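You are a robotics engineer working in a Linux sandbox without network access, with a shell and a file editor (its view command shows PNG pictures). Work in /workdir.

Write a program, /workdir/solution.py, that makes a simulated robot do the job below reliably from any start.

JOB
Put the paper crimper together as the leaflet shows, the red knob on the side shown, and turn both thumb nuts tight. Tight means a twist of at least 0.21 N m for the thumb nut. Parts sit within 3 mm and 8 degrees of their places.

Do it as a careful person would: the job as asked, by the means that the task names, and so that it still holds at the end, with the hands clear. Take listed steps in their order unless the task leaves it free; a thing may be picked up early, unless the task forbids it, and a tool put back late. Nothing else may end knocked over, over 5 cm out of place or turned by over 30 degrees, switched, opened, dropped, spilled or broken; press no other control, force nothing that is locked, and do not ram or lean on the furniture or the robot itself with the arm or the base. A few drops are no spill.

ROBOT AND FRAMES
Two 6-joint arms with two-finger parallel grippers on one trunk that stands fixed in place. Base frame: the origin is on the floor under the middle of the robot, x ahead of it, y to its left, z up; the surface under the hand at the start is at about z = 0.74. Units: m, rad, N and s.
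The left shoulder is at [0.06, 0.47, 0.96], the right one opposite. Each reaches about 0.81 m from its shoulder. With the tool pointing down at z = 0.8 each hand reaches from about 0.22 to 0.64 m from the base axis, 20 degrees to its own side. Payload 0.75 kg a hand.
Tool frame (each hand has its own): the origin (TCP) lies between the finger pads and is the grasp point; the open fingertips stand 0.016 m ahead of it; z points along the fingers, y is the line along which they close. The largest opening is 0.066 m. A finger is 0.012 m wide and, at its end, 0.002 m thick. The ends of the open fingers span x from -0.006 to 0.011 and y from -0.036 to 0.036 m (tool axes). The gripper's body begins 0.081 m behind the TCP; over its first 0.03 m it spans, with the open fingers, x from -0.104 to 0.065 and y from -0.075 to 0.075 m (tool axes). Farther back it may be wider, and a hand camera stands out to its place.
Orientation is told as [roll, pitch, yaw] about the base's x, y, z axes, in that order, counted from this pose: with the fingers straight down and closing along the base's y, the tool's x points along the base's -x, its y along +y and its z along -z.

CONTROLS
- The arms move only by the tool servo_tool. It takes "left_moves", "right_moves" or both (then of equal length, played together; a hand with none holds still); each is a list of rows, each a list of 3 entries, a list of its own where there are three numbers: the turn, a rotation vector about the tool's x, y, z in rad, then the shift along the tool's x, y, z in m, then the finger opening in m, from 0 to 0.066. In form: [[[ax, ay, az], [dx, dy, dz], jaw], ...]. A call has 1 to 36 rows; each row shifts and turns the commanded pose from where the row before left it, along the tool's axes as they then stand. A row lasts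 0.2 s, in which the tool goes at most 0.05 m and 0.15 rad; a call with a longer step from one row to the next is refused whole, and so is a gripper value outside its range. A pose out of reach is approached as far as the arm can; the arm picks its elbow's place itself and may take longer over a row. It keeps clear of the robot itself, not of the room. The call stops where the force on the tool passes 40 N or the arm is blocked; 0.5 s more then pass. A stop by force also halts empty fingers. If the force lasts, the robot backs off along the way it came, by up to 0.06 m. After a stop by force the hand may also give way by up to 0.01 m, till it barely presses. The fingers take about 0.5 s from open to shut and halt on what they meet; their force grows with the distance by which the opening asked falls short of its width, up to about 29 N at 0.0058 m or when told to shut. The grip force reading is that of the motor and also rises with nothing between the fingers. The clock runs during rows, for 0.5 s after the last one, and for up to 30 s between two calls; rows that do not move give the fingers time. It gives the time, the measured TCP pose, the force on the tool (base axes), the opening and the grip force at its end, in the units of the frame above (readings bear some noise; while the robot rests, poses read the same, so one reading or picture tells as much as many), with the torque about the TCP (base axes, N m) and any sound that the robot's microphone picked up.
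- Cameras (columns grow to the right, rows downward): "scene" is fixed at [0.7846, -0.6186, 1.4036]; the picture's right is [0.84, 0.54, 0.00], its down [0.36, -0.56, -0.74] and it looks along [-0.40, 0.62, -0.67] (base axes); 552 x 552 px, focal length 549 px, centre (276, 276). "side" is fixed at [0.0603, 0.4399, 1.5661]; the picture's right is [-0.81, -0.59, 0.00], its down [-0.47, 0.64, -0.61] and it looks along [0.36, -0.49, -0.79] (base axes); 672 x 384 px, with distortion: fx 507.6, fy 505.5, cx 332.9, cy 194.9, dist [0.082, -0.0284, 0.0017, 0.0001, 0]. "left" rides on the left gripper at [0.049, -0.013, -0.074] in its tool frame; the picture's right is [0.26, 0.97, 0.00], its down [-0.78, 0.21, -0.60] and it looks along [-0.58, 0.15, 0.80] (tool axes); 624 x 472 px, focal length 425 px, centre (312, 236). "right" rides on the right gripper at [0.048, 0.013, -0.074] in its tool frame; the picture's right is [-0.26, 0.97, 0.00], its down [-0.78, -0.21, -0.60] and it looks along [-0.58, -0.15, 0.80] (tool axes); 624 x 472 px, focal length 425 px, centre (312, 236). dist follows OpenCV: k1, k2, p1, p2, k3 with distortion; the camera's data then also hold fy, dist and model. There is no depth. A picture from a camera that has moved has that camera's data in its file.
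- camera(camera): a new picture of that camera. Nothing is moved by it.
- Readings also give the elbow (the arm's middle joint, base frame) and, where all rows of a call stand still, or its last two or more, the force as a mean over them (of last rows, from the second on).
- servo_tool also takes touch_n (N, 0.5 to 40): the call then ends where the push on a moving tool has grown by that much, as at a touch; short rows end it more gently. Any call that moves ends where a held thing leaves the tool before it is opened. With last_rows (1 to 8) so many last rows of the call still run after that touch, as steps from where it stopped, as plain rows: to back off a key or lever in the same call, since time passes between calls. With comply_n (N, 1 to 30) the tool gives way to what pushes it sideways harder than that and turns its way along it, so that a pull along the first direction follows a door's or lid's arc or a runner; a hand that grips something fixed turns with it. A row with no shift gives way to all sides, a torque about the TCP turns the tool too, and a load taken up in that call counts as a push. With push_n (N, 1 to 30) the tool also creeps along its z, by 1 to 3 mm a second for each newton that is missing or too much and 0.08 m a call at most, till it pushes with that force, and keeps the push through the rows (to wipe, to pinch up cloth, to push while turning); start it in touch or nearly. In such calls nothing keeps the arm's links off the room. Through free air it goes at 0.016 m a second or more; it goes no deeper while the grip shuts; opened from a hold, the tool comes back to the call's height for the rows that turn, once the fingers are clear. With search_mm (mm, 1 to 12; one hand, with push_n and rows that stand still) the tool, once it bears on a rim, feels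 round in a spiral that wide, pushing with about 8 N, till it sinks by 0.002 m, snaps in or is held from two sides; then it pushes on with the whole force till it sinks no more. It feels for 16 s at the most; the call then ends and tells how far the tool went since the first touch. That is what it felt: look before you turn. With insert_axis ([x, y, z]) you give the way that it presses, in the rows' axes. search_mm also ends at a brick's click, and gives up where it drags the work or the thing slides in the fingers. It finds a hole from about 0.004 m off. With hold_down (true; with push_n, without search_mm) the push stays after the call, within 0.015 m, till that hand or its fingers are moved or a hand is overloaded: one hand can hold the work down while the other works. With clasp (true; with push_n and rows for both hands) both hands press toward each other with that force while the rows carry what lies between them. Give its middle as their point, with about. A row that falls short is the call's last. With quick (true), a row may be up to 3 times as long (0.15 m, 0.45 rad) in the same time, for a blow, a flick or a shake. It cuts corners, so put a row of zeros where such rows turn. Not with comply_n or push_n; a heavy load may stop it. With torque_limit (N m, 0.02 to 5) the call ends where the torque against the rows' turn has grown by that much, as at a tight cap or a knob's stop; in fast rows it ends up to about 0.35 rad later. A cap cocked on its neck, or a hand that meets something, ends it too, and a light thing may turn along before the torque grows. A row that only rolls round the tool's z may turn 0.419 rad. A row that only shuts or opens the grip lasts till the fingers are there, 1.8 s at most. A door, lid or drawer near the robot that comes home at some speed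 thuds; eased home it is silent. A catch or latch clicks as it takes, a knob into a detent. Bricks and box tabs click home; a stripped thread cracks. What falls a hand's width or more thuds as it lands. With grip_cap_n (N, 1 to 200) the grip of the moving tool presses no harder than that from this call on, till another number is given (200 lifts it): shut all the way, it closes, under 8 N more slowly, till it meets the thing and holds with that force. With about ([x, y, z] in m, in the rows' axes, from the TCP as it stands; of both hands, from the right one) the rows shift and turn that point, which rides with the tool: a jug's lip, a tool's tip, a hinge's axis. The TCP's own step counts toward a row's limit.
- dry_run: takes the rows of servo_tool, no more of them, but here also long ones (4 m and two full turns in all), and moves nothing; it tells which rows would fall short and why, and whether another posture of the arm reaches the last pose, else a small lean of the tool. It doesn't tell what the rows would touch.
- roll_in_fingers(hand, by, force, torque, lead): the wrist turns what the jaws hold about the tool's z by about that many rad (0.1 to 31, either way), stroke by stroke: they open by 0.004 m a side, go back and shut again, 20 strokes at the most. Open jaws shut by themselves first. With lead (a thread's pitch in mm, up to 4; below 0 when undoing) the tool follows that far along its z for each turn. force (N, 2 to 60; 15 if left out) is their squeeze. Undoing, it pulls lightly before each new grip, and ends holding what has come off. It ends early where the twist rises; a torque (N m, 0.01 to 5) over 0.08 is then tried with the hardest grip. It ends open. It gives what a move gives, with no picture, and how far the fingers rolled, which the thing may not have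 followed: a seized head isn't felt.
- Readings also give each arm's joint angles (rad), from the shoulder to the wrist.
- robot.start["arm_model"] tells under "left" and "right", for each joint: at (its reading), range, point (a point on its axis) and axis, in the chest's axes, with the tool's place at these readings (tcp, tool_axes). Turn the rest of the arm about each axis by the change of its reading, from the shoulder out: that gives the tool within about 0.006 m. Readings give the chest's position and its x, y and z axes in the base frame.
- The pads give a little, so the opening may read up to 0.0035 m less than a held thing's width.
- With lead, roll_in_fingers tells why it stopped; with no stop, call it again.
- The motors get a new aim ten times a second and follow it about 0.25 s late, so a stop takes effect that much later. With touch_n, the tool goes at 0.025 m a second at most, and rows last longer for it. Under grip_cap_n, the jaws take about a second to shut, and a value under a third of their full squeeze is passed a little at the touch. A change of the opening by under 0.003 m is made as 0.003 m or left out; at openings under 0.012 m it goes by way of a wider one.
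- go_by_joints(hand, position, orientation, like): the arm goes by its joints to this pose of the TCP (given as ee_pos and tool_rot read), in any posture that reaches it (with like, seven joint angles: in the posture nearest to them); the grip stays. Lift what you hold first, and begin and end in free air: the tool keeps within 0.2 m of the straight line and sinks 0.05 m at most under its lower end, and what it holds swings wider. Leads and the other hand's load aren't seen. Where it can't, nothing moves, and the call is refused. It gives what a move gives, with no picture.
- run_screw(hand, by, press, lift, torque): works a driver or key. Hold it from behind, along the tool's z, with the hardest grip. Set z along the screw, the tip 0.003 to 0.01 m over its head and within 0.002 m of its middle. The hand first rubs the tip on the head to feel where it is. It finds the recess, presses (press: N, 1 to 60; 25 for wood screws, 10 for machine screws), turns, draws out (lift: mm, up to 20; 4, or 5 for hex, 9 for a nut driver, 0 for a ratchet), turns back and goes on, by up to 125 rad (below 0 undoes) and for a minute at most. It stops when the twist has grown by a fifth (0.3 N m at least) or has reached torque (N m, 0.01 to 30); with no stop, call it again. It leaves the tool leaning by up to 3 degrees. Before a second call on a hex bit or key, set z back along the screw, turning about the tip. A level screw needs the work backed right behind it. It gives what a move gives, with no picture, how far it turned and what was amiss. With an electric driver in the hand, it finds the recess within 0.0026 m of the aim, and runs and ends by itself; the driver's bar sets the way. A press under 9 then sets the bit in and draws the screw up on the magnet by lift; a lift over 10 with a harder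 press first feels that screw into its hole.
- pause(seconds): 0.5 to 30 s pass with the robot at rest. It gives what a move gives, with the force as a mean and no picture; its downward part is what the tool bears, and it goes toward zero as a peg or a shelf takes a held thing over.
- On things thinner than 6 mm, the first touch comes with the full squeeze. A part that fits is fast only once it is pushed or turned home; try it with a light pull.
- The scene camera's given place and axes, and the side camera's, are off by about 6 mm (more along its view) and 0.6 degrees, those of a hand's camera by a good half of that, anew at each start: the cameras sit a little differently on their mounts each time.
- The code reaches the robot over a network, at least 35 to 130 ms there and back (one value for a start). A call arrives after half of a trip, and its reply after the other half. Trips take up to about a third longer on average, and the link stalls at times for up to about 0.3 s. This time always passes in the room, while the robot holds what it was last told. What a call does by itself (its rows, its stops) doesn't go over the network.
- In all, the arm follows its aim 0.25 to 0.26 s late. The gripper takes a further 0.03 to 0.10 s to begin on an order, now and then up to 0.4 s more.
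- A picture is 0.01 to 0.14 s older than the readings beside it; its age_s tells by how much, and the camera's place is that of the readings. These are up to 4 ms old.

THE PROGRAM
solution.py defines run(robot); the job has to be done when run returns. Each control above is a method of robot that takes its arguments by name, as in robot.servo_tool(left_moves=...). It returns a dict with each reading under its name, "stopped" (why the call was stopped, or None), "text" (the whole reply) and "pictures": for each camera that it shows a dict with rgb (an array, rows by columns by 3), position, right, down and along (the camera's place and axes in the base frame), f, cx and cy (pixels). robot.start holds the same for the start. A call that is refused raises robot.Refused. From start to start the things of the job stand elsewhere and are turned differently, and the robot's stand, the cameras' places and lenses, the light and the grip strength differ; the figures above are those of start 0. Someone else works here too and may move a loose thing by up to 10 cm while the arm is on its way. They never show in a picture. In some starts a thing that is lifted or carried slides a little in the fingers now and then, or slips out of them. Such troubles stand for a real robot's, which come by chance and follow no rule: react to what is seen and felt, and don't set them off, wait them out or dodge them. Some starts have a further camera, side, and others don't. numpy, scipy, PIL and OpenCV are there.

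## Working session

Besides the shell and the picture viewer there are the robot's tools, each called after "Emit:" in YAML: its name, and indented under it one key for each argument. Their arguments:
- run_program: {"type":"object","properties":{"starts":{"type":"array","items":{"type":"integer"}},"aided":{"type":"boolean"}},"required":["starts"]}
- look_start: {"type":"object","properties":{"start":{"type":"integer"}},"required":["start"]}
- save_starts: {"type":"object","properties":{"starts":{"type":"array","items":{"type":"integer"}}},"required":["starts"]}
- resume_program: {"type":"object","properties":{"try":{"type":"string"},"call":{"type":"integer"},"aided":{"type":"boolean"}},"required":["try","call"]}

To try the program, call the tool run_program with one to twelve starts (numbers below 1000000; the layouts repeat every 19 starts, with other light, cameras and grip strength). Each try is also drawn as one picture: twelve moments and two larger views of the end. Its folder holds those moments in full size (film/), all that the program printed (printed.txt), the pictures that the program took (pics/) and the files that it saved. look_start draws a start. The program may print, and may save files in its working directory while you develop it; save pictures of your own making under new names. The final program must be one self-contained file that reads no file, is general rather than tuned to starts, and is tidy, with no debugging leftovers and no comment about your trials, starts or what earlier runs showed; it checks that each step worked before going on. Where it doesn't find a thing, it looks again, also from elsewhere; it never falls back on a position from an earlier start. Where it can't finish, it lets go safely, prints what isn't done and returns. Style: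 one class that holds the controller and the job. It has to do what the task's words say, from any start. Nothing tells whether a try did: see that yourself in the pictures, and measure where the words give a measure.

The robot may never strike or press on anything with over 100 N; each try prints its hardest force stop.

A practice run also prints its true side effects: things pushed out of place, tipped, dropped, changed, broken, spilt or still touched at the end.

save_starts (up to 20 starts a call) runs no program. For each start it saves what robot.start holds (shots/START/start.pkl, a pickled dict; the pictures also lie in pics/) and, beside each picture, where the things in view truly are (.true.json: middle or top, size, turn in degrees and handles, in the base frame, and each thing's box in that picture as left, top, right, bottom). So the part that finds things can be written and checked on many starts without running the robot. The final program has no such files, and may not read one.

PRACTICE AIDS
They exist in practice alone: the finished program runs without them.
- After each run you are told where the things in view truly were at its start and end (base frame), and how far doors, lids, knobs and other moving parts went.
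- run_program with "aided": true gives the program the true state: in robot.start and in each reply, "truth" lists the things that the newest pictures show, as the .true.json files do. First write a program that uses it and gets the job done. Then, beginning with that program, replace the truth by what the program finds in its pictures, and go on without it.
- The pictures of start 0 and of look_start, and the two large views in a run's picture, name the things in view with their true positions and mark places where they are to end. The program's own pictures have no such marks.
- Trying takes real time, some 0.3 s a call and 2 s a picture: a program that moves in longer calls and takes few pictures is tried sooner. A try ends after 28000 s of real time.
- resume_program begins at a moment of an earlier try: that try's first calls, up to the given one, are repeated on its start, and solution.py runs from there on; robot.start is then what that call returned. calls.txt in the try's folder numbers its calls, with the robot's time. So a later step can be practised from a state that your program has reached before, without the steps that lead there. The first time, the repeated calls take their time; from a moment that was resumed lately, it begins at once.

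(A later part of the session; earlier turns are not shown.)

```bash
cd /workdir && cat src/00_head.py src/10_geom.py src/20_shape.py src/30_fit.py src/35_colour.py
```

```text
"""Puts the paper crimper together as its leaflet shows and tightens both thumb nuts.

The hand cameras find each part by its colour and fit its outline to the picture's edges. Pictures of the
fingers and of the crimper's frame calibrate the cameras and the arms. The frame is drawn to where both hands
reach it, the parts are lowered into it in the leaflet's order, and the finished crimper is pushed back.
"""
from itertools import product
from types import SimpleNamespace as Record

import cv2
import numpy as np
from scipy.linalg import block_diag
from scipy.spatial import ConvexHull
from scipy.spatial.transform import Rotation

MM = 1e-3
DEG = np.pi / 180
X, Y, Z = np.eye(3)


# Poses are 4 x 4 matrices; steps and twists are a shift followed by a rotation vector.

def length(vector):
    return float(np.linalg.norm(vector))


def unit(vector):
    return np.asarray(vector, float) / (length(vector) + 1e-12)


def turn(vector):
    return cv2.Rodrigues(np.array(vector, float))[0]


def turn_vector(rotation):
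    return Rotation.from_matrix(rotation).as_rotvec()


def pose(place=(0, 0, 0), rotation=np.eye(3)):
    result = np.eye(4)
    result[:3, 3], result[:3, :3] = place, rotation
    return result


def turned(vector):
    return pose(rotation=turn(vector))


def inv(t):
    return pose(-t[:3, :3].T @ t[:3, 3], t[:3, :3].T)


def apply(t, points):
    return np.asarray(points, float) @ t[:3, :3].T + t[:3, 3]


def skew(v):
    return np.array([[0, -v[2], v[1]], [v[2], 0, -v[0]], [-v[1], v[0], 0.0]])


def screw(twist):
    """The pose reached by following a twist for unit time."""
    angle, k = max(length(twist[3:]), 1e-4), skew(twist[3:])
    sweep = np.eye(3) + (1 - np.cos(angle)) / angle**2 * k + (angle - np.sin(angle)) / angle**3 * k @ k
    return pose(sweep @ twist[:3], turn(twist[3:]))


def unscrew(t):
    """The twist that leads to a pose."""
    spin = turn_vector(t[:3, :3])
    sweep = np.array([screw(np.r_[axis, spin])[:3, 3] for axis in (X, Y, Z)]).T
    return np.r_[np.linalg.solve(sweep, t[:3, 3]), spin]


def adjoint(t):
    """Carries a twist from the axes of a pose into the axes that the pose is given in."""
    r = t[:3, :3]
    return np.block([[r, skew(t[:3, 3]) @ r], [np.zeros((3, 3)), r]])


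def difference(a, b):
    """The step, in the common axes, that leads from pose a to pose b."""
    return np.r_[b[:3, 3] - a[:3, 3], turn_vector(b[:3, :3] @ a[:3, :3].T)]


def displaced(t, step):
    return pose(t[:3, 3] + step[:3], turn(step[3:]) @ t[:3, :3])


def lifted(t, height):
    return pose(height * Z) @ t


def line(a, b, shift, angle):
    """Poses after a up to b, at most the given shift and angle apart."""
    step = difference(a, b)
    count = int(max(length(step[:3]) / shift, length(step[3:]) / angle)) + 1
    return [displaced(a, step * (k + 1) / count) for k in range(count)]


def spread(shift_mm, turn_deg):
    """The square root of a pose's covariance with independent axes."""
    return np.diag(np.r_[np.broadcast_to(shift_mm, 3) * MM, np.broadcast_to(turn_deg, 3) * DEG])


def root(covariance):
    sizes, axes = np.linalg.eigh(covariance)
    return axes * np.sqrt(np.maximum(sizes, 1e-14))


# A solid is a set of convex pieces, each given by its corners in mm, and the rims of its holes.

def box(xs, ys, zs):
    return np.array(list(product(xs, ys, zs)), float)


def ring(radius, z, x=0.0, y=0.0, sides=24):
    angle = (np.arange(sides) + 0.5) * 2 * np.pi / sides
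    return np.c_[x + radius * np.cos(angle), y + radius * np.sin(angle), np.full(sides, z)]


def lathe(profile, x=0.0, y=0.0, sides=24):
    """A body of revolution about z, from (radius, z) pairs."""
    return np.vstack([ring(radius, z, x, y, sides) for radius, z in profile])


def rounded_box(xs, ys, zs, radius):
    steps = np.array([0, 30, 60, 90]) * DEG
    ball = np.array([(np.cos(u) * np.cos(v), np.sin(u) * np.cos(v), np.sin(v)) for u in steps for v in steps])
    corners = box(xs, ys, zs)
    return np.vstack([c + np.sign(c - corners.mean(0)) * radius * (ball - 1) for c in corners])


def solid(pieces, rims=()):
    """Works out the faces, the edges (ends, both normals, sharpness) and a skin of points along the edges."""
    pieces = [np.asarray(piece, float) * MM for piece in pieces]
    planes, starts, edges = [], [], []
    for points in pieces:
        hull = ConvexHull(points)
        faces, face = np.unique(hull.equations.round(6) + 0.0, axis=0, return_inverse=True)
        starts.append(sum(map(len, planes)))
        planes.append(faces)
        for (i, k), j in np.ndenumerate(hull.neighbors):
            if j > i and face[i] != face[j]:
                n, m = faces[face[i], :3], faces[face[j], :3]
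                edges.append(np.r_[points[np.delete(hull.simplices[i], k)].ravel(), n, m, n @ m < 0.8])
    for points, normal in rims:
        edges += [np.r_[a * MM, b * MM, normal, normal, 1] for a, b in zip(points, np.roll(points, 1, axis=0))]
    shape = Record(pieces=pieces, corners=np.vstack(pieces), planes=np.vstack(planes), starts=np.array(starts))
    edges = np.array(edges)
    a, b, n, m, _ = np.split(edges, [3, 6, 9, 12], axis=1)
    before, beside, beyond = (distance(shape, (a + b) / 2 + 0.05 * MM * way) < 0 for way in (n - m, m - n, n + m))
    seam = (np.abs((n * m).sum(1)) < 1e-5) & (before != beside) & ~beyond
    shape.edges = edges[~seam]
    skin = np.vstack([np.linspace(p, q, int(length(q - p) / (3 * MM)) + 2) for p, q in zip(a, b)])
    shape.skin = skin[np.unique(np.round(skin / (2.5 * MM)), axis=0, return_index=True)[1]]
    shape.bounds = np.array([shape.corners.min(0), shape.corners.max(0)])
    shape.middle, shape.radius = shape.bounds.mean(0), length(np.diff(shape.bounds, axis=0)) / 2
    return shape


def distance(shape, points):
    """A lower bound of each point's distance from a solid, negative inside it."""
    heights = points @ shape.planes[:, :3].T + shape.planes[:, 3]
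    return np.maximum.reduceat(heights, shape.starts, axis=1).min(axis=1)


def gap(first, at_first, second, at_second, far=30 * MM):
    """About how far two solids are apart, up to a limit."""
    least, carry = far, inv(at_first) @ at_second
    if length(apply(carry, second.middle) - first.middle) > first.radius + second.radius + far:
        return far
    for shape, points in ((first, apply(carry, second.skin)), (second, apply(inv(carry), first.skin))):
        points = points[((points > shape.bounds[0] - far) & (points < shape.bounds[1] + far)).all(axis=1)]
        if len(points):
            least = min(least, distance(shape, points).min())
    return least


def hides(shape, eye, points, margin):
    """Which points a solid, grown by the margin, hides from the eye."""
    height = (shape.planes[:, :3] @ eye + shape.planes[:, 3] - margin).astype(np.float32)
    rate = ((points - eye) @ shape.planes[:, :3].T).astype(np.float32)
    rate[rate == 0] = 1e-12
    share = -height / rate
    enter = np.maximum.reduceat(np.where(rate < 0, share, 0), shape.starts, axis=1)
    leave = np.minimum.reduceat(np.where(rate > 0, share, 1), shape.starts, axis=1)
    return (enter < leave).any(axis=1)


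def outline(shape, eye, spacing):
    """Points, an angle apart, on the edges that face the eye, and those edges' directions."""
    a, b, n, m, sharp = np.split(shape.edges, [3, 6, 9, 12], axis=1)
    first, second = ((eye - a) * n).sum(1) > 0, ((eye - a) * m).sum(1) > 0
    shown = (first != second) | (first & (sharp[:, 0] > 0))
    a, b = a[shown], b[shown]
    to_a, to_b = ((p - eye) / np.linalg.norm(p - eye, axis=1, keepdims=True) for p in (a, b))
    ends = np.r_[0, np.cumsum(np.linalg.norm(to_a - to_b, axis=1) + 1e-9)]
    at = np.interp(np.arange(spacing / 2, ends[-1], spacing), ends, np.arange(len(ends)))
    index = at.astype(int)
    along = (b - a)[index]
    return a[index] + (at - index)[:, None] * along, along / np.linalg.norm(along, axis=1, keepdims=True)


# A view is a picture with its camera's pose and the (solid, pose) screens that may stand in the way.

EDGE_WAYS = 8


def make_view(picture):
    rgb = np.ascontiguousarray(picture["rgb"])
    axes = Rotation.from_matrix(np.c_[picture["right"], picture["down"], picture["along"]]).as_matrix()
    return Record(rgb=rgb, size=np.array(rgb.shape[1::-1]), focal=float(picture["f"]), maps={}, screens=[],
                  centre=np.array([picture["cx"], picture["cy"]]) - 0.5, camera=pose(picture["position"], axes),
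                  tone=cv2.GaussianBlur(np.sqrt(rgb.astype(np.float32) + 12), (0, 0), 0.7))


def project(view, points):
    """The pixels of points in the camera's axes."""
    return points[:, :2] / np.maximum(points[:, 2:], 1e-3) * view.focal + view.centre


def cast(view, pixels, height):
    """Where the rays of pixels meet a level plane."""
    rays = np.c_[(pixels - view.centre) / view.focal, np.ones(len(pixels))] @ view.camera[:3, :3].T
    return view.camera[:3, 3] + rays * (height - view.camera[2, 3]) / np.minimum(rays[:, 2:], -1e-3)


def in_sight(view, shape, where, points):
    """Which points of a solid lie in the picture, with neither the solid nor a screen before them."""
    eye, seen = view.camera[:3, 3], apply(inv(view.camera) @ where, points)
    pixels = project(view, seen)
    keep = (seen[:, 2] > 0.02) & ((pixels >= 3) & (pixels < view.size - 4)).all(axis=1)
    for screen, at, margin in [(shape, where, -0.12 * MM)] + [(*screen, 0.7 * MM) for screen in view.screens]:
        if keep.any():
            keep[keep] = ~hides(screen, apply(inv(at), eye), apply(inv(at) @ where, points[keep]), margin)
    return keep


def visible_outline(view, shape, where, spacing):
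    points, along = outline(shape, apply(inv(where), view.camera[:3, 3]), spacing / view.focal)
    keep = in_sight(view, shape, where, points)
    return points[keep], along[keep]


def linearise(view, where, points, along):
    """The pixels of edge points, the edges' normals, and how a twist in the solid's axes moves the pixels."""
    to_camera = inv(view.camera) @ where
    p = apply(to_camera, points)
    change = np.zeros((len(p), 2, 3))
    change[:, 0, 0] = change[:, 1, 1] = 1
    change[:, :, 2] = -p[:, :2] / p[:, 2:]
    change = (change * view.focal / p[:, 2:, None]) @ to_camera[:3, :3]
    tangent = np.einsum("nij,nj->ni", change, along)
    normals = tangent[:, ::-1] * [1, -1] / (np.linalg.norm(tangent, axis=1, keepdims=True) + 1e-9)
    return project(view, p), normals, np.concatenate([change, np.cross(points[:, None], change)], axis=2)


def edge_map(view, blur):
    """For each direction of an edge, how much more of it there is near each pixel than round about."""
    if not view.maps:
        gx, gy = (cv2.Sobel(view.tone, -1, k, 1 - k, scale=1 / 8) for k in (1, 0))
        xx, yy, xy = (cv2.GaussianBlur(cv2.transform(m, np.ones((1, 3))), (0, 0), 0.8)
                      for m in (gx * gx, gy * gy, gx * gy))
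        power, heading = cv2.cartToPolar(xx - yy, 2 * xy)
        view.maps[0] = [power / (power + 0.25**2) * np.exp(3 * (np.cos(heading - 2 * np.pi * k / EDGE_WAYS) - 1))
                        for k in range(EDGE_WAYS)]
    if blur not in view.maps:
        kernel = np.ones((blur | 1, blur | 1), np.uint8)
        near = [cv2.GaussianBlur(cv2.dilate(m, kernel), (0, 0), blur / 2) for m in view.maps[0]]
        view.maps[blur] = np.array([100 * m - 60 * cv2.blur(m, (6 * blur + 9,) * 2) for m in near], np.int8)
    return view.maps[blur]


def nearest_edges(view, pixels, normals, sigma):
    """The offset along each normal to the likeliest edge, and that edge's strength from 0 to 1."""
    offsets = np.arange(-np.ceil(2.5 * sigma) - 2, np.ceil(2.5 * sigma) + 2.1, 0.5)
    probes = pixels[:, None] + offsets[None, :, None] * normals[:, None]
    across = normals[:, None, ::-1] * [1, -1]
    profile = sum(cv2.remap(view.tone, (probes + k * across).astype(np.float32), None, cv2.INTER_LINEAR,
                            borderMode=cv2.BORDER_REPLICATE) for k in (-1.5, 0, 1.5)) / 3
    slope = np.linalg.norm(profile[:, 2:] - profile[:, :-2], axis=2)
    left, middle, right = slope[:, :-2], slope[:, 1:-1], slope[:, 2:]
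    strength = np.where((middle > left) & (middle >= right), middle**2 / (middle**2 + 0.2**2), 0)
    place = offsets[2:-2] + 0.25 * (right - left) / np.maximum(2 * middle - left - right, 1e-6)
    liking = strength * (1 + 0.3 * np.minimum(middle, 2)) * np.exp(-0.5 * (offsets[2:-2] / sigma) ** 2)
    best = np.arange(len(pixels)), liking.argmax(axis=1)
    return np.where(strength[best] > 0, place[best], 0), strength[best]


def likely_starts(view, shape, guess, basis, spacing, keep):
    """Samples poses round the guess and returns the few whose outline meets the most edges."""
    points, along = visible_outline(view, shape, guess, spacing)
    if not len(points):
        return [np.zeros(6)]
    stride = len(points) // 220 + 1
    pixels, normals, change = linearise(view, guess, points[::stride], along[::stride])
    way = np.round(np.arctan2(normals[:, 1], normals[:, 0]) / np.pi * EDGE_WAYS).astype(int) % EDGE_WAYS
    moves = change @ basis
    sizes, axes = np.linalg.eigh(np.einsum("nik,nil->kl", moves, moves) / len(moves))
    sizes = np.sqrt(np.maximum(sizes, 1e-12))

    def ranked(samples, blur):
        at = (pixels[:, :, None] + 0.5 + moves @ samples.T).astype(np.int32)
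        u, v = np.clip(at[:, 0], 0, view.size[0] - 1), np.clip(at[:, 1], 0, view.size[1] - 1)
        score = (edge_map(view, blur)[way[:, None], v, u] * ((u == at[:, 0]) & (v == at[:, 1]))).mean(axis=0)
        return samples[np.argsort(0.3 * (samples**2).sum(1) - score)]

    random = np.random.default_rng(0)
    samples = np.vstack([np.zeros(6), 1.2 * random.normal(size=(2000, 6))])
    for blur in [b for b in (10, 5) if sizes[-1] > 2.5 * b] + [2, 2]:
        best = ranked(samples, blur)[:50]
        jitter = random.normal(size=(1000, 6)) * np.minimum(0.6, 0.6 * blur / sizes)
        samples = np.vstack([best, np.tile(best, (20, 1)) + jitter @ axes.T])
    starts = []
    for sample in ranked(samples, 2)[:300]:
        if len(starts) < keep and all(length((sample - other) @ axes * sizes) > 3.5 for other in starts):
            starts.append(sample)
    return starts


def refine(view, shape, guess, basis, spacing, x):
    """Draws a solid's outline onto the nearest edges by robust least squares."""
    for round_, sigma in enumerate((2.5, 2.0, 1.5, 1.2, 1.0, 0.8, 0.8)):
        where = guess @ screw(basis @ x)
        if round_ in (0, 3):
            points, along = visible_outline(view, shape, where, spacing)
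        if len(points) < 10:
            return Record(pose=guess, match=0.0, count=0, merit=0.0, twist=np.zeros(6), doubt=basis @ basis.T)
        pixels, normals, change = linearise(view, where, points, along)
        gaps, strengths = nearest_edges(view, pixels, normals, sigma)
        rows = np.einsum("ni,nij->nj", normals, change) @ basis
        step = np.zeros(6)
        for _ in range(3):
            weight = 0.25 * strengths / (1 + ((gaps - rows @ step) / (0.7 * sigma)) ** 2) ** 2
            information = rows.T @ (rows * weight[:, None]) + np.eye(6)
            step = np.linalg.solve(information, rows.T @ (weight * gaps) - x)
        x = x + step
    match = np.mean(np.minimum(strengths / 0.6, 1) * np.exp(-0.5 * ((gaps - rows @ step) / 0.8) ** 2))
    return Record(pose=guess @ screw(basis @ x), match=match, count=len(gaps), merit=match - 0.002 * x @ x,
                  twist=basis @ x, doubt=basis @ np.linalg.inv(information) @ basis.T)


def fit(view, shape, guess, basis, spacing=3.0, tries=3):
    """The pose of a solid that best explains a view; the basis spans the guess's likely error, in its own axes.

    The result's match is the share of the outline that lies on edges, its doubt the covariance of its twist.
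    """
    starts = likely_starts(view, shape, guess, basis, spacing, tries)
    return max((refine(view, shape, guess, basis, spacing, x) for x in starts), key=lambda found: found.merit)


# Colours are told relative to the green of the mat, which takes out the camera's cast.

def mat_green(views):
    rgb = np.vstack([view.rgb[::4, ::4].reshape(-1, 3) for view in views]) + 8.0
    return np.median(rgb[rgb[:, 0] < 0.82 * rgb[:, 1]], axis=0)


def colour_masks(view, green, over_mat):
    level = np.log((cv2.GaussianBlur(view.rgb, (0, 0), 0.7) + np.float32(8)) / green)
    light, red, blue = level[..., 1], level[..., 0] - level[..., 1], level[..., 2] - level[..., 1]
    unlike_table = over_mat | (blue < 0.04) | (light > 0.3)
    return {"green": (red < 0.14) & (np.abs(blue) < 0.1) & (light > -0.7),
            "blue": (blue > 0.11) & (red < np.where(light > 0.3, 0.36, 0.2)),
            "pale": (red > 0.17) & (red < 0.58) & (np.abs(blue) < 0.21) & (light > -1) & unlike_table,
            "wood": (red > 0.35 - 0.3 * blue) & (red < 0.62 - 0.5 * blue) & (blue < -0.13) & (blue > -0.7),
            "yellow": (blue < -0.35) & (red < 0.3 - 0.35 * blue),
            "orange": (blue < -0.25) & (red > 0.62 - 0.15 * blue),
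            "red": (red > 0.9) & (blue > -0.25)}


def silhouette(view, shape, where, size=None, corner=0, scale=1):
    """A solid's mask in the picture, or in a window of it that is shrunk by a scale."""
    mask = np.zeros((view.size if size is None else size)[::-1], np.uint8)
    for piece in shape.pieces:
        points = apply(inv(view.camera) @ where, piece)
        if (points[:, 2] > 3 * MM).sum() > 2:
            pixels = (project(view, points[points[:, 2] > 3 * MM]) - corner + 0.5) / scale - 0.5
            cv2.fillConvexPoly(mask, cv2.convexHull(np.round(16 * pixels).astype(np.int32)), 1, cv2.LINE_8, 4)
    return mask


def grown(mask, pixels):
    return cv2.dilate(mask.astype(np.uint8), np.ones((2 * pixels + 1,) * 2, np.uint8)) > 0


def shrunk(mask, pixels):
    return ~grown(~mask, pixels)


def colour_votes(view, colours):
    """1 where a picture has one of the colours, -1 where it has not and 0 on its screens."""
    votes = np.where(np.any([view.colours[colour] for colour in colours], axis=0), np.float32(1), np.float32(-1))
    votes[grown(sum(silhouette(view, *screen) for screen in view.screens), 2)] = 0
    return votes


def rated_fit(view, votes, shape, guess, slack):
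    """A fit, also rated by how far the colour fills the silhouette and no more, and by how much of it is shown."""
    found = fit(view, shape, guess, slack, spacing=2.0)
    inside = silhouette(view, shape, found.pose) > 0
    about = grown(inside, 3 + int(0.12 * np.sqrt(inside.sum()))) & ~grown(inside, 2)
    found.fill, halo = ((votes[zone] > 0).sum() / ((votes[zone] != 0).sum() + 10) for zone in (inside, about))
    pixels = project(view, apply(inv(view.camera) @ found.pose, shape.skin))
    u, v = pixels[((pixels >= 0) & (pixels < view.size)).all(axis=1)].astype(int).T
    found.shown = np.count_nonzero(votes[v, u]) / len(pixels)
    found.good = found.match > 0.5 and found.fill - halo > 0.6
    found.merit += found.fill - halo + 0.4 * found.shown
    return found


def slide_to_votes(view, votes, shape, where):
    """Slides a solid level to where its silhouette gathers the most votes; gives their number and the pose."""
    corners = project(view, apply(inv(view.camera) @ where, shape.corners))
    span = min(np.ptp(corners, axis=0).max(), 900)
    scale = int(span / 45) + 1
    size = np.minimum(np.ptp(corners, axis=0), span) // scale + 6
    corner, size, play = (corners.min(axis=0) - 3 * scale).astype(int), size.astype(int), int(0.3 * span / scale)
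    stamp = silhouette(view, shape, where, size, corner, scale)
    stamp = 1.4 * stamp - 0.4 * grown(stamp, 2)
    shift = np.c_[np.eye(2), play * scale - corner]
    window = cv2.warpAffine(votes, shift, tuple(((size + 2 * play) * scale).tolist()), flags=cv2.INTER_NEAREST)
    window = cv2.resize(window, None, fx=1 / scale, fy=1 / scale, interpolation=cv2.INTER_AREA)
    _, most, _, at = cv2.minMaxLoc(cv2.matchTemplate(window + 0.3 * np.abs(window), stamp.astype(np.float32),
                                                     cv2.TM_CCORR))
    origin = project(view, apply(inv(view.camera), where[None, :3, 3])) + (np.array(at) - play) * scale
    return most * scale**2, pose(cast(view, origin, where[2, 3])[0], where[:3, :3])
```

```bash
cd /workdir && cat src/40_parts.py src/50_kin.py src/60_arm.py
```

```text
# The crimper's frame has its origin on the mat under the rollers' axis, x away from the robot and y along
# the rollers. Every other part has its origin in its middle and lies, when in place, along those axes.

def frame_solid():
    pieces = [rounded_box((-80, 45), (-75, 75), (0, 14.2), 4.2)]
    for side in (1, -1):
        ys = side * 52, side * 64
        pieces.append(box((-6.35, 6.35), ys, (14.2, 34)))
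        for half in (1, -1):
            cheek = half * 6.35, half * 26
            pieces += [box(cheek, ys, (14.2, 34)),
                       np.vstack([box(cheek, ys, (34, 91)), box((half * 8.35, half * 26), ys, (94,))])]
        pieces += [lathe([(2.9, 94), (2.9, 114.5), (0.8, 117)], -17 * side, 58 * side, 16),
                   lathe([(7, 14.2), (7, 41.1)], -54, 30 * side),
                   lathe([(2.85, 41.1), (2.85, 49.3), (1.5, 51.1)], -54, 30 * side, 16)]
    return solid(pieces)


def plate_solid(x, y, z, hole_x, hole_y):
    rims = [(ring(3.6, face * z, side * hole_x, side * hole_y), face * Z) for side in (1, -1) for face in (1, -1)]
    return solid([box((-x, x), (-y, y), (-z, z))], rims)


def roller_solid(knob):
    profiles = [[(15.15, -45), (15.15, 45)], [(8, 45), (8, 51)], [(8, -45), (8, -51)], [(6, 51), (6, 72)],
                [(6, -51), (6, -86 if knob else -72)]]
    if knob:
        profiles.append([(19.6, -86), (21, -87.4), (21, -100.6), (19.6, -102)])
    return solid([lathe(profile)[:, [0, 2, 1]] for profile in profiles])


def block_solid(z):
    flanges = [box((-10.9, 10.9), (6.55 * side, 10.45 * side), (3.1 - z, z - 3.1)) for side in (1, -1)]
    return solid([box((-6, 6), (-6.55, 6.55), (-z, z))] + flanges)


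def nut_solid():
    return solid([lathe([(14.1, -3.7), (14.1, 7.5)], sides=12), lathe([(7, -7.5), (7, -3.7)], sides=12)],
                 [(ring(3.2, 7.5 * face), face * Z) for face in (1, -1)])


def finger_pieces(side):
    waist = box((-19, 18.4), (4.8, 23.9), (-34,))
    pieces = [np.vstack([box((-1.5, 8.5), (0, 1.55), (16,)), waist]),
              np.vstack([waist, box((-28, 29), (6, 26), (-48, -58)), box((-20, 20), (7, 26), (-72,))])]
    return [piece * [1, side, 1] for piece in pieces]


FRAME = frame_solid()
FINGERS = {side: solid(finger_pieces(side)) for side in (1, -1)}
PALM = solid([box((-24, 24), (-75, 75), (-98, -72)), box((20, 65), (-24, 24), (-90, -68)),
              box((-114, -35), (-27, 27), (-135, -94)), box((-38, 25), (-30, 30), (-220, -85))])
MAT_TOP, TABLE_TOP, FEET = 0.749, 0.74, 0.9 * MM
CRADLE = solid([box((-13, 13), (-5, 5), (-16, 6))] + [box((6.5 * s, 13 * s), (-5, 5), (6, 16)) for s in (1, -1)])


def hand_solids(tool, opening):
    return [(PALM, tool)] + [(FINGERS[side], tool @ pose(side * opening / 2 * Y)) for side in (1, -1)]


def sort_of(name, shape, colours, lies, yaws, slack, anchor=(0, 0, 0), **more):
    """A sort of thing. It may lie with any (tilt, clearance over the ground) at any yaw, give or take the slack.

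    The anchor is the middle of its first colour.
    """
    lies = [(turn(yaw * DEG * Z) @ turn(np.multiply(tilt, DEG)), height * MM) for tilt, height in lies for yaw in yaws]
    return Record(name=name, shape=shape, colours=colours, lies=lies, slack=slack, anchor=np.multiply(anchor, MM),
                  **more)


def grips(axis, point, width, depth, leans, skews=(0,), pinch=3.5):
    """Tool poses in a part's axes that close along an axis, with the fingertips a depth past a point."""
    return [Record(width=width * MM, cost=10 * (skew_ * DEG) ** 2,
                   tool=pose(np.multiply(point, MM), turn(lean * DEG * axis) @ np.c_[np.cross(way, -Z), way, -Z])
                   @ turned(skew_ * DEG * X) @ pose(np.array([-pinch, 0, depth - 16]) * MM))
            for way in (axis, -axis) for lean in leans for skew_ in skews]


def turns(axis, count):
    return [turned(2 * np.pi * k / count * axis) for k in range(count)]


def roller_sort(name, knob, colours, lies, yaws, anchor):
    return sort_of(name, roller_solid(knob), colours, lies, yaws, spread(3, (2, 0, 3)), anchor,
                   grips=grips(X, (0, 0, 0), 30.3, 7, (0, -8, 8)), drop=0,
                   twins=[a @ b for a in turns(Y, 45) for b in turns(Z, 1 if knob else 2)])


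def plate_sort(name, colour, x, *sizes):
    return sort_of(name, plate_solid(x, *sizes), [colour], [(FLAT, 6)], range(0, 180, 10), spread(3, 4),
                   grips=grips(X, (0, 0, 0), 2 * x, 4, range(-20, 21, 5), (0, -5, 5, -10, 10)), twins=turns(Z, 2),
                   drop=0)


def block_sort(name, colour, z):
    leans = range(-90, 90, 5)
    return sort_of(name, block_solid(z), [colour], [(FLAT, 0), ((0, 90, 0), 0), ((90, 0, 0), 0)], range(0, 180, 15),
                   spread(1.2, 6), grips=grips(Y, (0, 0, 0), 20.9, 1.5, leans), drop=5.5 * MM,
                   spare_grips=grips(X, (0, 8.5, 0), 21.8, 4, leans) + grips(X, (0, -8.5, 0), 21.8, 4, leans),
                   twins=[a @ b for a in turns(X, 2) for b in turns(Z, 2)])


FLAT = (0, 0, 0)
STAND = sort_of("frame", FRAME, ["blue"], [(FLAT, 0)], range(0, 360, 12), spread(6, (3, 3, 5)), (-10, 0, 25),
                grips=[grip for y in (58, -58) for grip in grips(X, (0, y, 48), 52, 6, range(-40, 41, 4))])
REST = sort_of("cradle", CRADLE, ["wood"], [(FLAT, 0)], [0], spread(1.5, 1))
KNOB_ROLLER = roller_sort("knob roller", True, ["red", "pale"], [(FLAT, 7), ((-2.5, 0, 0), 0)], range(0, 360, 8),
                          (0, -94, 0))
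PLAIN_ROLLER = roller_sort("plain roller", False, ["pale"], [(FLAT, 13), (FLAT, 0)], range(0, 180, 8), (0, 0, 0))
BRIDGE = plate_sort("bridge", "yellow", 26, 70, 4.5, -17, 58)
FEED_PLATE = plate_sort("feed plate", "wood", 20.9, 45, 4.8, 0, 30)
BRASS = block_sort("brass block", "yellow", 9.25)
NYLON = block_sort("nylon block", "pale", 7.8)
NUT = sort_of("thumb nut", nut_solid(), ["orange"], [(FLAT, 0)], [0], spread(1.5, (2, 2, 10)),
              grips=grips(Y, (0, 0, 0), 27.3, 2.5, [0], pinch=0), twins=turns(Z, 12), drop=0)

# The leaflet's steps: the sort of part, the side of the hand, the part's seat in the frame and the height at
# which it first meets a pin, a slot or a stud (mm).
LEAFLET = [(FEED_PLATE, 1, (-54, 0, 45.9), 55.9), (KNOB_ROLLER, -1, (0, 0, 40), 102),
           (BRASS, 1, (0, 58, 55.3), 103.3), (BRASS, -1, (0, -58, 55.3), 103.3), (PLAIN_ROLLER, -1, (0, 0, 70.6), 102),
           (NYLON, 1, (0, 58, 84.4), 101.8), (NYLON, -1, (0, -58, 84.4), 101.8), (BRIDGE, 1, (0, 0, 98.5), 121.5),
           (NUT, 1, (-17, 58, 110.5), 124.5), (NUT, -1, (17, -58, 110.5), 124.5)]

# Where the left hand looks from (the right one is its mirror image): x, y, z, yaw and pitch.
STATIONS = [(0.24, 0.34, 0.98, 0, 0), (0.24, 0.10, 0.98, 0, 0), (0.36, 0.17, 0.95, -40, -8), (0.42, 0.40, 0.97, -80, 0),
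            (0.45, 0.24, 0.96, -100, 8)]


# Both arms have the same chain: waist, shoulder, elbow, forearm roll, wrist pitch and wrist roll.

UPPER_ARM = np.array([0.05955, 0, 0.3])
FOREARM, HAND_LENGTH = 0.3, 0.1997
ELBOW_STRAIGHT = np.arctan2(UPPER_ARM[0], UPPER_ARM[2])
JOINT_RANGE = np.array([[-2.9, -1.7, ELBOW_STRAIGHT + 0.28, -1.6, 0.3, -2.9], [2.9, 1.15, 2.9, 1.6, 2.12, 2.9]])
REACH = 0.598
DOWN = np.diag([-1.0, 1, -1])


def forward(shoulder, q):
    """The tool's pose at given joint angles."""
    waist = turn(q[0] * Z)
    forearm = waist @ turn((q[1] + q[2]) * Y)
    tool = forearm @ turn(q[3] * Z) @ turn(q[4] * Y) @ turn(q[5] * Z)
    elbow = shoulder + waist @ turn(q[1] * Y) @ UPPER_ARM
    return pose(elbow + FOREARM * forearm[:, 2] + HAND_LENGTH * tool[:, 2], tool)


def backward(shoulder, tool):
    """The joint angles for a tool pose; beyond reach, those of the stretched arm pointing that way."""
    wrist, upper = tool[:3, 3] - HAND_LENGTH * tool[:3, 2] - shoulder, length(UPPER_ARM)
    bend = np.arccos(np.clip((wrist @ wrist - upper**2 - FOREARM**2) / (2 * upper * FOREARM), -1, 1))
    waist = np.arctan2(wrist[1], wrist[0])
    dip = np.arctan2(length(wrist[:2]), wrist[2]) - np.arctan2(FOREARM * np.sin(bend), upper + FOREARM * np.cos(bend))
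    m = (turn(waist * Z) @ turn((dip + bend) * Y)).T @ tool[:3, :3]
    return np.array([waist, dip - ELBOW_STRAIGHT, bend + ELBOW_STRAIGHT, np.arctan2(m[1, 2], m[0, 2]),
                     np.arccos(np.clip(m[2, 2], -1, 1)), np.arctan2(m[2, 1], -m[2, 0])])


def joint_lag(q, way, held):
    """How far the soft joints rest from their aim: a sag, less a band of friction against their way."""
    stretch = length(UPPER_ARM) * np.sin(q[1] + ELBOW_STRAIGHT) + FOREARM * np.sin(q[1] + q[2])
    sag, friction = np.array([0, 69 * stretch - 8, 7, 0, 0, 0]), np.array([3, 31 * stretch + 5, 7, 2, 3, 3])
    return (sag - way * friction) * 1e-3


def derivative(function, x, step=1e-4):
    """How a pose moves, in the common axes, with each entry of its argument."""
    here = function(x)
    return np.array([difference(here, function(x + step * e)) / step for e in np.eye(len(x))]).T


class CrimperAssembly:
    """Controls both arms and does the job."""

    # How far an arm's errors (joint offsets, shoulder shift) may stray from one picture to the next.
    DRIFT = np.array([0.8e-3] * 6 + [0.35 * MM] * 3)
    HOVER = 0.06

    def __init__(self, robot):
        self.robot = robot
        self.errors = np.zeros(21)  # joint offsets and shoulder shift of each arm; the frame's x, y and yaw
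        self.doubt = np.diag(np.r_[([0.025] * 6 + [3 * MM] * 3) * 2, 0, 0, 0] ** 2)
        self.arms = {side: Record(name=name, side=side, shoulder=np.array([0.06, 0.47 * side, 0.96]),
                                  share=slice(first, first + 9), way=np.zeros(6), jaw=0.066, held=None)
                     for name, side, first in (("left", 1, 0), ("right", -1, 9))}
        self.parts = [Record(sort=sort, arm=self.arms[side], seat=pose(np.multiply(seat, MM)), entry=entry * MM,
                             pose=None, seated=False) for sort, side, seat, entry in LEAFLET]
        self.cradles, self.mat = [], None
        self.read(robot.start)
        for arm in self.arms.values():
            arm.mount = inv(self.tool(arm)) @ make_view(robot.start["pictures"][arm.name]).camera

    # Moving the arms

    def read(self, reply):
        for arm in self.arms.values():
            rotation = Rotation.from_euler("xyz", reply[f"{arm.name}_tool_rot"]).as_matrix() @ DOWN
            arm.q = backward(arm.shoulder, pose(reply[f"{arm.name}_ee_pos"], rotation))
            arm.opening = reply[f"{arm.name}_opening"]
        return reply

    def tool(self, arm, q=None, errors=None):
        """The tool's true pose, now or at other joint readings."""
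        errors = (self.errors if errors is None else errors)[arm.share]
        return forward(arm.shoulder + errors[6:], (arm.q if q is None else q) + errors[:6])

    def joints(self, arm, tool):
        """The joint readings at which the tool truly has a pose."""
        errors = self.errors[arm.share]
        return backward(arm.shoulder + errors[6:], tool) - errors[:6]

    def jump(self, arm, tool):
        """Goes to a pose by the robot's own planner, which also settles where the arm is told to be."""
        angles = Rotation.from_matrix(tool[:3, :3] @ DOWN).as_euler("xyz")
        self.read(self.robot.go_by_joints(hand=arm.name, position=tool[:3, 3].tolist(), orientation=angles.tolist()))
        arm.aim, arm.way = backward(arm.shoulder, tool), np.zeros(6)

    def drive(self, arm, aims, rest=0, **options):
        """Plays a list of joint aims and says whether the arm went through with them."""
        rows, at = [], forward(arm.shoulder, arm.aim)
        for aim in aims:
            for after in line(at, forward(arm.shoulder, aim), 0.048, 0.145):
                step, at = inv(at) @ after, after
                rows.append([turn_vector(step[:3, :3]).tolist(), step[:3, 3].tolist(), arm.jaw])
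            arm.aim = aim
        rows += [[[0, 0, 0], [0, 0, 0], arm.jaw]] * rest
        for first in range(0, len(rows), 36):
            reply = self.read(self.robot.servo_tool(**{f"{arm.name}_moves": rows[first:first + 36]}, **options))
            if reply["stopped"] or "out of reach" in reply["text"]:
                arm.aim, arm.way = arm.q - joint_lag(arm.q, 0, None), np.zeros(6)
                return False
        return True

    def follow(self, arm, course, trust=0.0):
        """Leads the joints through a list of readings, aiming past each joint's sag and friction.

        A joint that keeps its way is trusted to keep its present lag, up to a limit off the usual one.
        """
        lag, last, aims = arm.q - arm.aim, arm.q, []
        trusted = np.clip(lag - joint_lag(arm.q, arm.way, arm.held), -trust, trust)
        for q in course:
            moved = np.abs(q - last) > 0.002
            way = np.where(moved, np.sign(q - last), arm.way)
            trusted[way != arm.way] = 0
            lag = np.where(moved, joint_lag(q, way, arm.held) + trusted, lag)
            arm.way, last = way, np.where(moved, q, last)
            aims.append(q - lag)
        return self.drive(arm, aims)

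    def relax(self, arm):
        """Takes back whatever force the arm puts on the things it touches."""
        arm.way = np.zeros(6)
        return self.drive(arm, [arm.q - joint_lag(arm.q, arm.way, arm.held)])

    def glide(self, arm, goal, speed=0.06):
        """Moves the tool along a straight line."""
        course = [self.joints(arm, tool) for tool in line(self.tool(arm), goal, 0.2 * speed, 0.08)]
        return self.follow(arm, course)

    def nudge(self, arm, step):
        """Makes a small step; rather than reverse the shoulder through its wide friction, the wrist gives a little."""
        weights = np.r_[np.full(3, 1 / (0.3 * MM)), np.full(3, 1 / 0.006)]
        slopes = weights[:, None] * derivative(lambda q: self.tool(arm, q), arm.q)
        change = np.linalg.solve(slopes.T @ slopes + np.eye(6) / 0.02**2, slopes.T @ (weights * step))
        if -0.012 < change[1] * arm.way[1] < 0:
            slopes[:, 1] = 0
            change = np.linalg.solve(slopes.T @ slopes + np.eye(6) / 0.02**2, slopes.T @ (weights * step))
        return self.follow(arm, [arm.q + change], trust=0.012)

    def settle(self, arm, goal, within, tries=6):
        """Nudges the tool until it is within a distance of a pose sideways, and nearly so in height and turn."""
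        for _ in range(tries):
            error = difference(self.tool(arm), goal)
            if length(error[:2]) < within and abs(error[2]) < within + 0.7 * MM and length(error[3:]) < 1.2 * DEG:
                return True
            self.nudge(arm, 0.8 * error)
        return False
```

```bash
cd /workdir && cat src/70_see.py src/75_find.py src/80_plan.py
```

```text
    # Calibrating the cameras and the arms

    def snap(self, arm):
        view = make_view(self.robot.camera(camera=arm.name)["pictures"][arm.name])
        view.arm, view.q, view.opening = arm, arm.q, arm.opening
        return view

    def orient(self, view, things=()):
        """Gives a view the best known pose of its camera, with the fingers and other things as screens."""
        view.tool = self.tool(view.arm, view.q)
        view.camera = view.tool @ view.arm.mount
        view.screens = hand_solids(view.tool, view.opening)[1:] + list(things)
        return view

    def look(self, arm):
        return self.tint(self.orient(self.snap(arm)))

    def tint(self, view):
        over_mat = self.mat is not None and silhouette(view, self.mat, self.mat.pose) > 0
        view.colours = colour_masks(view, view.arm.green, over_mat)
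        return view

    def calibrate_camera(self, arm, views):
        """Finds the camera's cast, and from its pictures of the open fingers where it truly sits on the hand."""
        fingers = solid([piece + side * views[0].opening / 2 / MM * Y for side in (1, -1)
                         for piece in finger_pieces(side)])
        twists = []
        for view in views:
            view.camera, view.screens = arm.mount, []
            twists.append(fit(view, fingers, np.eye(4), adjoint(arm.mount) @ spread(4.5, 0.3), tries=6).twist)
        arm.mount, arm.green = screw(-np.median(twists, axis=0)) @ arm.mount, mat_green(views)

    def frame(self, errors=None):
        x, y, yaw = (self.errors if errors is None else errors)[18:]
        return pose((x, y, MAT_TOP + FEET), turn(yaw * Z))

    def loosen_frame(self, shift, angle):
        self.doubt[18:, 18:] += np.diag([shift, shift, angle]) ** 2

    def sight_frame(self, view, near=None):
        """Fits the frame in a view, if given near a pose, and lets the fit correct the arm's errors and its place."""
        def seen(errors):
            return inv(self.tool(view.arm, view.q, errors) @ view.arm.mount) @ self.frame(errors)

        back, doubt, share = inv(seen(self.errors)), self.doubt.copy(), view.arm.share
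        doubt[share, share] += np.diag(self.DRIFT**2)
        slopes = derivative(lambda errors: back @ seen(errors), self.errors)
        expected = slopes @ doubt @ slopes.T
        basis = root(expected)
        if near is None:
            found = fit(view, FRAME, self.frame(), basis, tries=5)
        else:
            start = np.linalg.solve(basis, unscrew(inv(self.frame()) @ near))
            found = refine(view, FRAME, self.frame(), basis, 3.0, start)
        if found.match < 0.55 or found.count < 80:
            return None
        gain = doubt @ slopes.T @ np.linalg.inv(expected)
        self.errors = self.errors + gain @ found.twist
        self.doubt = doubt - gain @ (expected - found.doubt) @ gain.T
        return found

    def find_frame(self, views):
        """Finds the frame by its colour in the best of one hand's views, then sights it in all of them."""
        finds = [(found, view) for view in views for found in self.search(self.tint(self.orient(view)), STAND, 0.4)]
        if not finds:
            return False
        found, best = max(finds, key=lambda pair: pair[0].merit)
        if not self.doubt[18:, 18:].any():
            self.errors[18:] = *found.pose[:2, 3], np.arctan2(found.pose[1, 0], found.pose[0, 0])
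            self.loosen_frame(0.1, 0.5)
        if not self.sight_frame(best, found.pose):
            return False
        for view in views:
            self.sight_frame(self.orient(view))
        return True

    # Finding the parts

    def map_mat(self, views):
        """Takes the mat's extent from where its green lies in the views."""
        pixels = (np.argwhere(shrunk(self.tint(self.orient(view)).colours["green"], 1).T) for view in views)
        points = np.vstack([cast(view, green, MAT_TOP) for view, green in zip(views, pixels)])
        cells = np.histogram2d(*points.T[:2], bins=(500, 1000), range=((0, 1), (-1, 1)))[0] > 0
        patches = cv2.findContours(np.uint8(grown(shrunk(cells, 2), 2)), cv2.RETR_EXTERNAL, cv2.CHAIN_APPROX_NONE)[0]
        (x, y), size, angle = cv2.minAreaRect(np.float32(max(patches, key=cv2.contourArea)[:, 0, ::-1] + 0.5))
        self.mat = Record(pose=pose((2 * MM * x, 2 * MM * y - 1, MAT_TOP), turn(angle * DEG * Z)),
                          half=(np.array(size) + 0.5) * MM)
        self.mat.pieces = [box(*np.outer(self.mat.half, (-1, 1)), [0])]

    def inside_mat(self, points):
        """How far points are inside the mat's edge, seen from above."""
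        if self.mat is None:
            return np.ones(points.shape[:-1])
        return (self.mat.half - np.abs(apply(inv(self.mat.pose), points)[..., :2])).min(axis=-1)

    def height(self, shape, where):
        """How far a solid is above the mat or the table."""
        points = apply(where, shape.skin)
        return (points[:, 2] - np.where(self.inside_mat(points) > 0, MAT_TOP, TABLE_TOP)).min()

    def things(self, but=None):
        """The (solid, pose) of everything on the table."""
        parts = [(part.sort.shape, self.frame() @ part.seat if part.seated else part.pose) for part in self.parts
                 if part is not but and (part.seated or part.pose is not None)]
        return [(FRAME, self.frame())] + parts + [(CRADLE, where) for where in self.cradles]

    def lies(self, sort, place):
        """The ways in which a thing may lie at a place; a block may also lean on the mat's edge."""
        if sort not in (BRASS, NYLON) or abs(self.inside_mat(place)) > 0.02:
            return sort.lies
        inward = [self.inside_mat(place + MM * way) - self.inside_mat(place - MM * way) for way in (X, Y, Z)]
        axis = unit(np.cross(inward, Z))
        return [(turn(tilt * DEG * axis) @ rotation, 0) for rotation, _ in sort.lies for tilt in (0, 20, 38)]

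    def search(self, view, sort, shown=0.6):
        """The things of a sort of which a view shows at least a share."""
        votes, finds = colour_votes(view, sort.colours), []
        blobs = grown(shrunk(view.colours[sort.colours[0]] & (votes > 0), 1), 1)
        _, _, stats, middles = cv2.connectedComponentsWithStats(np.uint8(blobs))
        for area, middle in zip(stats[1:, 4], middles[1:]):
            place = cast(view, middle[None], MAT_TOP + 0.015)[0]
            sizes = np.sort(np.ptp(sort.shape.corners, axis=0)) * view.focal / length(place - view.camera[:3, 3])
            if not 0.25 * sizes[0] * sizes[1] < area < 4 * sizes[1] * sizes[2] or self.inside_mat(place) < -0.045:
                continue
            guesses = []
            for rotation, clearance in self.lies(sort, place):
                where = pose(place, rotation)
                for _ in range(2):
                    level = apply(where, sort.anchor)[2] - self.height(sort.shape, where) + clearance
                    where = pose(cast(view, middle[None], level)[0] - rotation @ sort.anchor, rotation)
                guesses.append(slide_to_votes(view, votes, sort.shape, where))
            guesses.sort(key=lambda guess: -guess[0])
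            fits = [rated_fit(view, votes, sort.shape, where, sort.slack) for _, where in guesses[:6]]
            finds.append(max(fits, key=lambda found: found.merit))
        return [found for found in finds if found.good and found.shown > shown]

    def distinct(self, views, sort, shown=0.6):
        """The poses, best first, of the things of a sort that the views show beside those already known."""
        finds, poses = [], []
        for view in views:
            finds += self.search(self.tint(self.orient(view, self.things())), sort, shown)
        for found in sorted(finds, key=lambda found: -found.merit):
            if all(length(found.pose[:2, 3] - other[:2, 3]) > 0.016 for other in poses):
                poses.append(found.pose)
        return poses

    def spot_parts(self, views):
        """Looks in views for the parts whose place is not known; of a pair, the left hand gets the left one."""
        for sort in (KNOB_ROLLER, PLAIN_ROLLER, BRIDGE, FEED_PLATE, NUT, BRASS, NYLON):
            lost = [part for part in self.parts if part.sort is sort and part.pose is None and not part.seated]
            if lost:
                poses = sorted(self.distinct(views, sort)[:len(lost)], key=lambda where: -where[1, 3])
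                for part, where in zip(lost, poses):
                    part.pose = where

    def spot_cradles(self, views, shown):
        self.cradles += [where for where in self.distinct(views, REST, shown) if self.inside_mat(where[:3, 3]) > 0.015
                         and all(gap(CRADLE, where, *thing) > 0 for thing in self.things()
                                 if thing[0] not in (KNOB_ROLLER.shape, PLAIN_ROLLER.shape))]

    # Planning grips and ways

    def reaches(self, arm, tool):
        q = self.joints(arm, tool)
        return ((JOINT_RANGE[0] < q) & (q < JOINT_RANGE[1])).all()

    def room(self, solids, things):
        """The least gap between some solids and the things or the ground, which they may come nearer to."""
        return min(min([self.height(*one) + 3 * MM] + [gap(*one, *other) for other in things]) for one in solids)

    def strain(self, arm, tools):
        """What speaks against each of some tool poses: leaning, stretching and turning away from the present."""
        lean = np.arccos(np.clip(-tools[:, 2, 2], -1, 1))
        stretch = np.linalg.norm(tools[:, :3, 3] - HAND_LENGTH * tools[:, :3, 2] - arm.shoulder, axis=1)
        cost = lean**2 + 30 * np.maximum(stretch - 0.555, 0) ** 2 - 0.004 * tools[:, :3, 0] @ self.tool(arm)[:3, 0]
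        return np.where((stretch < REACH - 0.004) & (lean < 50 * DEG), cost, np.inf)

    def easiest(self, arm, tools, opening, things, wanted, hover):
        """The cost and the index of the best tool pose that the arm reaches with room for the hand."""
        costs, best = self.strain(arm, tools), (np.inf, None)
        for index in np.argsort(costs)[:40]:
            if costs[index] >= best[0]:
                break
            if all(self.reaches(arm, tools[index] @ pose(-back * Z)) for back in (0, hover)):
                room = self.room(hand_solids(tools[index], opening), things)
                cost = costs[index] + 60 * max(wanted - room, 0)
                if room > wanted - 5 * MM and cost < best[0]:
                    best = cost, index
        return best

    def plan(self, arm, part, goals, choice):
        """The best of a choice of grips by which an arm can take a part and bring it to one of the goals."""
        twins, things, best = np.array(part.sort.twins), self.things(but=part), None
        starts, ends = part.pose @ twins, (np.array(goals)[:, None] @ twins).reshape(-1, 4, 4)
        bounds = [sum(self.strain(arm, poses @ grip.tool).min() for poses in (starts, ends)) + grip.cost
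                  for grip in choice]
        for bound, grip in sorted(zip(bounds, choice), key=lambda pair: pair[0]):
            if bound >= (best.cost if best else np.inf):
                break
            taking, start = self.easiest(arm, starts @ grip.tool, grip.width + 8 * MM, things, 5 * MM, self.HOVER)
            if start is None:
                continue
            leaving, end = self.easiest(arm, ends @ grip.tool, grip.width + 6 * MM, things, 3.5 * MM, 0.02)
            if taking + leaving + grip.cost < (best.cost if best else np.inf):
                best = Record(cost=taking + leaving + grip.cost, grip=grip, start=starts[start], end=ends[end],
                              twin=twins[end % len(twins)], tool=starts[start] @ grip.tool)
        return best

    def within_reach(self, arm, tool):
        """A tool pose, drawn level toward the shoulder as far as the arm needs."""
        wrist = tool[:3, 3] - HAND_LENGTH * tool[:3, 2] - arm.shoulder
        excess = length(wrist[:2]) - np.sqrt((REACH - 0.006) ** 2 - wrist[2] ** 2)
        return pose(-max(excess, 0) * unit(wrist * [1, 1, 0])) @ tool

    def travel(self, arm, goal):
        """Takes the hand and what it holds to a pose, no higher than it must to pass over everything."""
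        start, things = self.tool(arm), self.things(but=arm.held and arm.held.part)
        for level in np.arange(0.82, 0.96, 0.015):
            first, last = (self.within_reach(arm, lifted(tool, max(level - tool[2, 3], 0))) for tool in (start, goal))
            a, b = self.joints(arm, first), self.joints(arm, last)
            across = np.linspace(a, b, int(max(np.abs(b - a).max() / 0.11, length((last - first)[:3, 3]) / 0.03)) + 2)
            if all(self.room(self.load(arm, self.tool(arm, q)), things) > 16 * MM for q in across):
                break
        up, down = ([self.joints(arm, tool) for tool in line(*ends, 0.02, 0.1)] for ends in ((start, first), (last, goal)))
        return self.follow(arm, up + list(across[1:]) + down)

    def load(self, arm, tool):
        """The solids of a hand at a pose and of what it holds."""
        held = [(arm.held.part.sort.shape, tool @ arm.held.pose)] if arm.held else []
        return hand_solids(tool, max(arm.opening, arm.jaw)) + held
```

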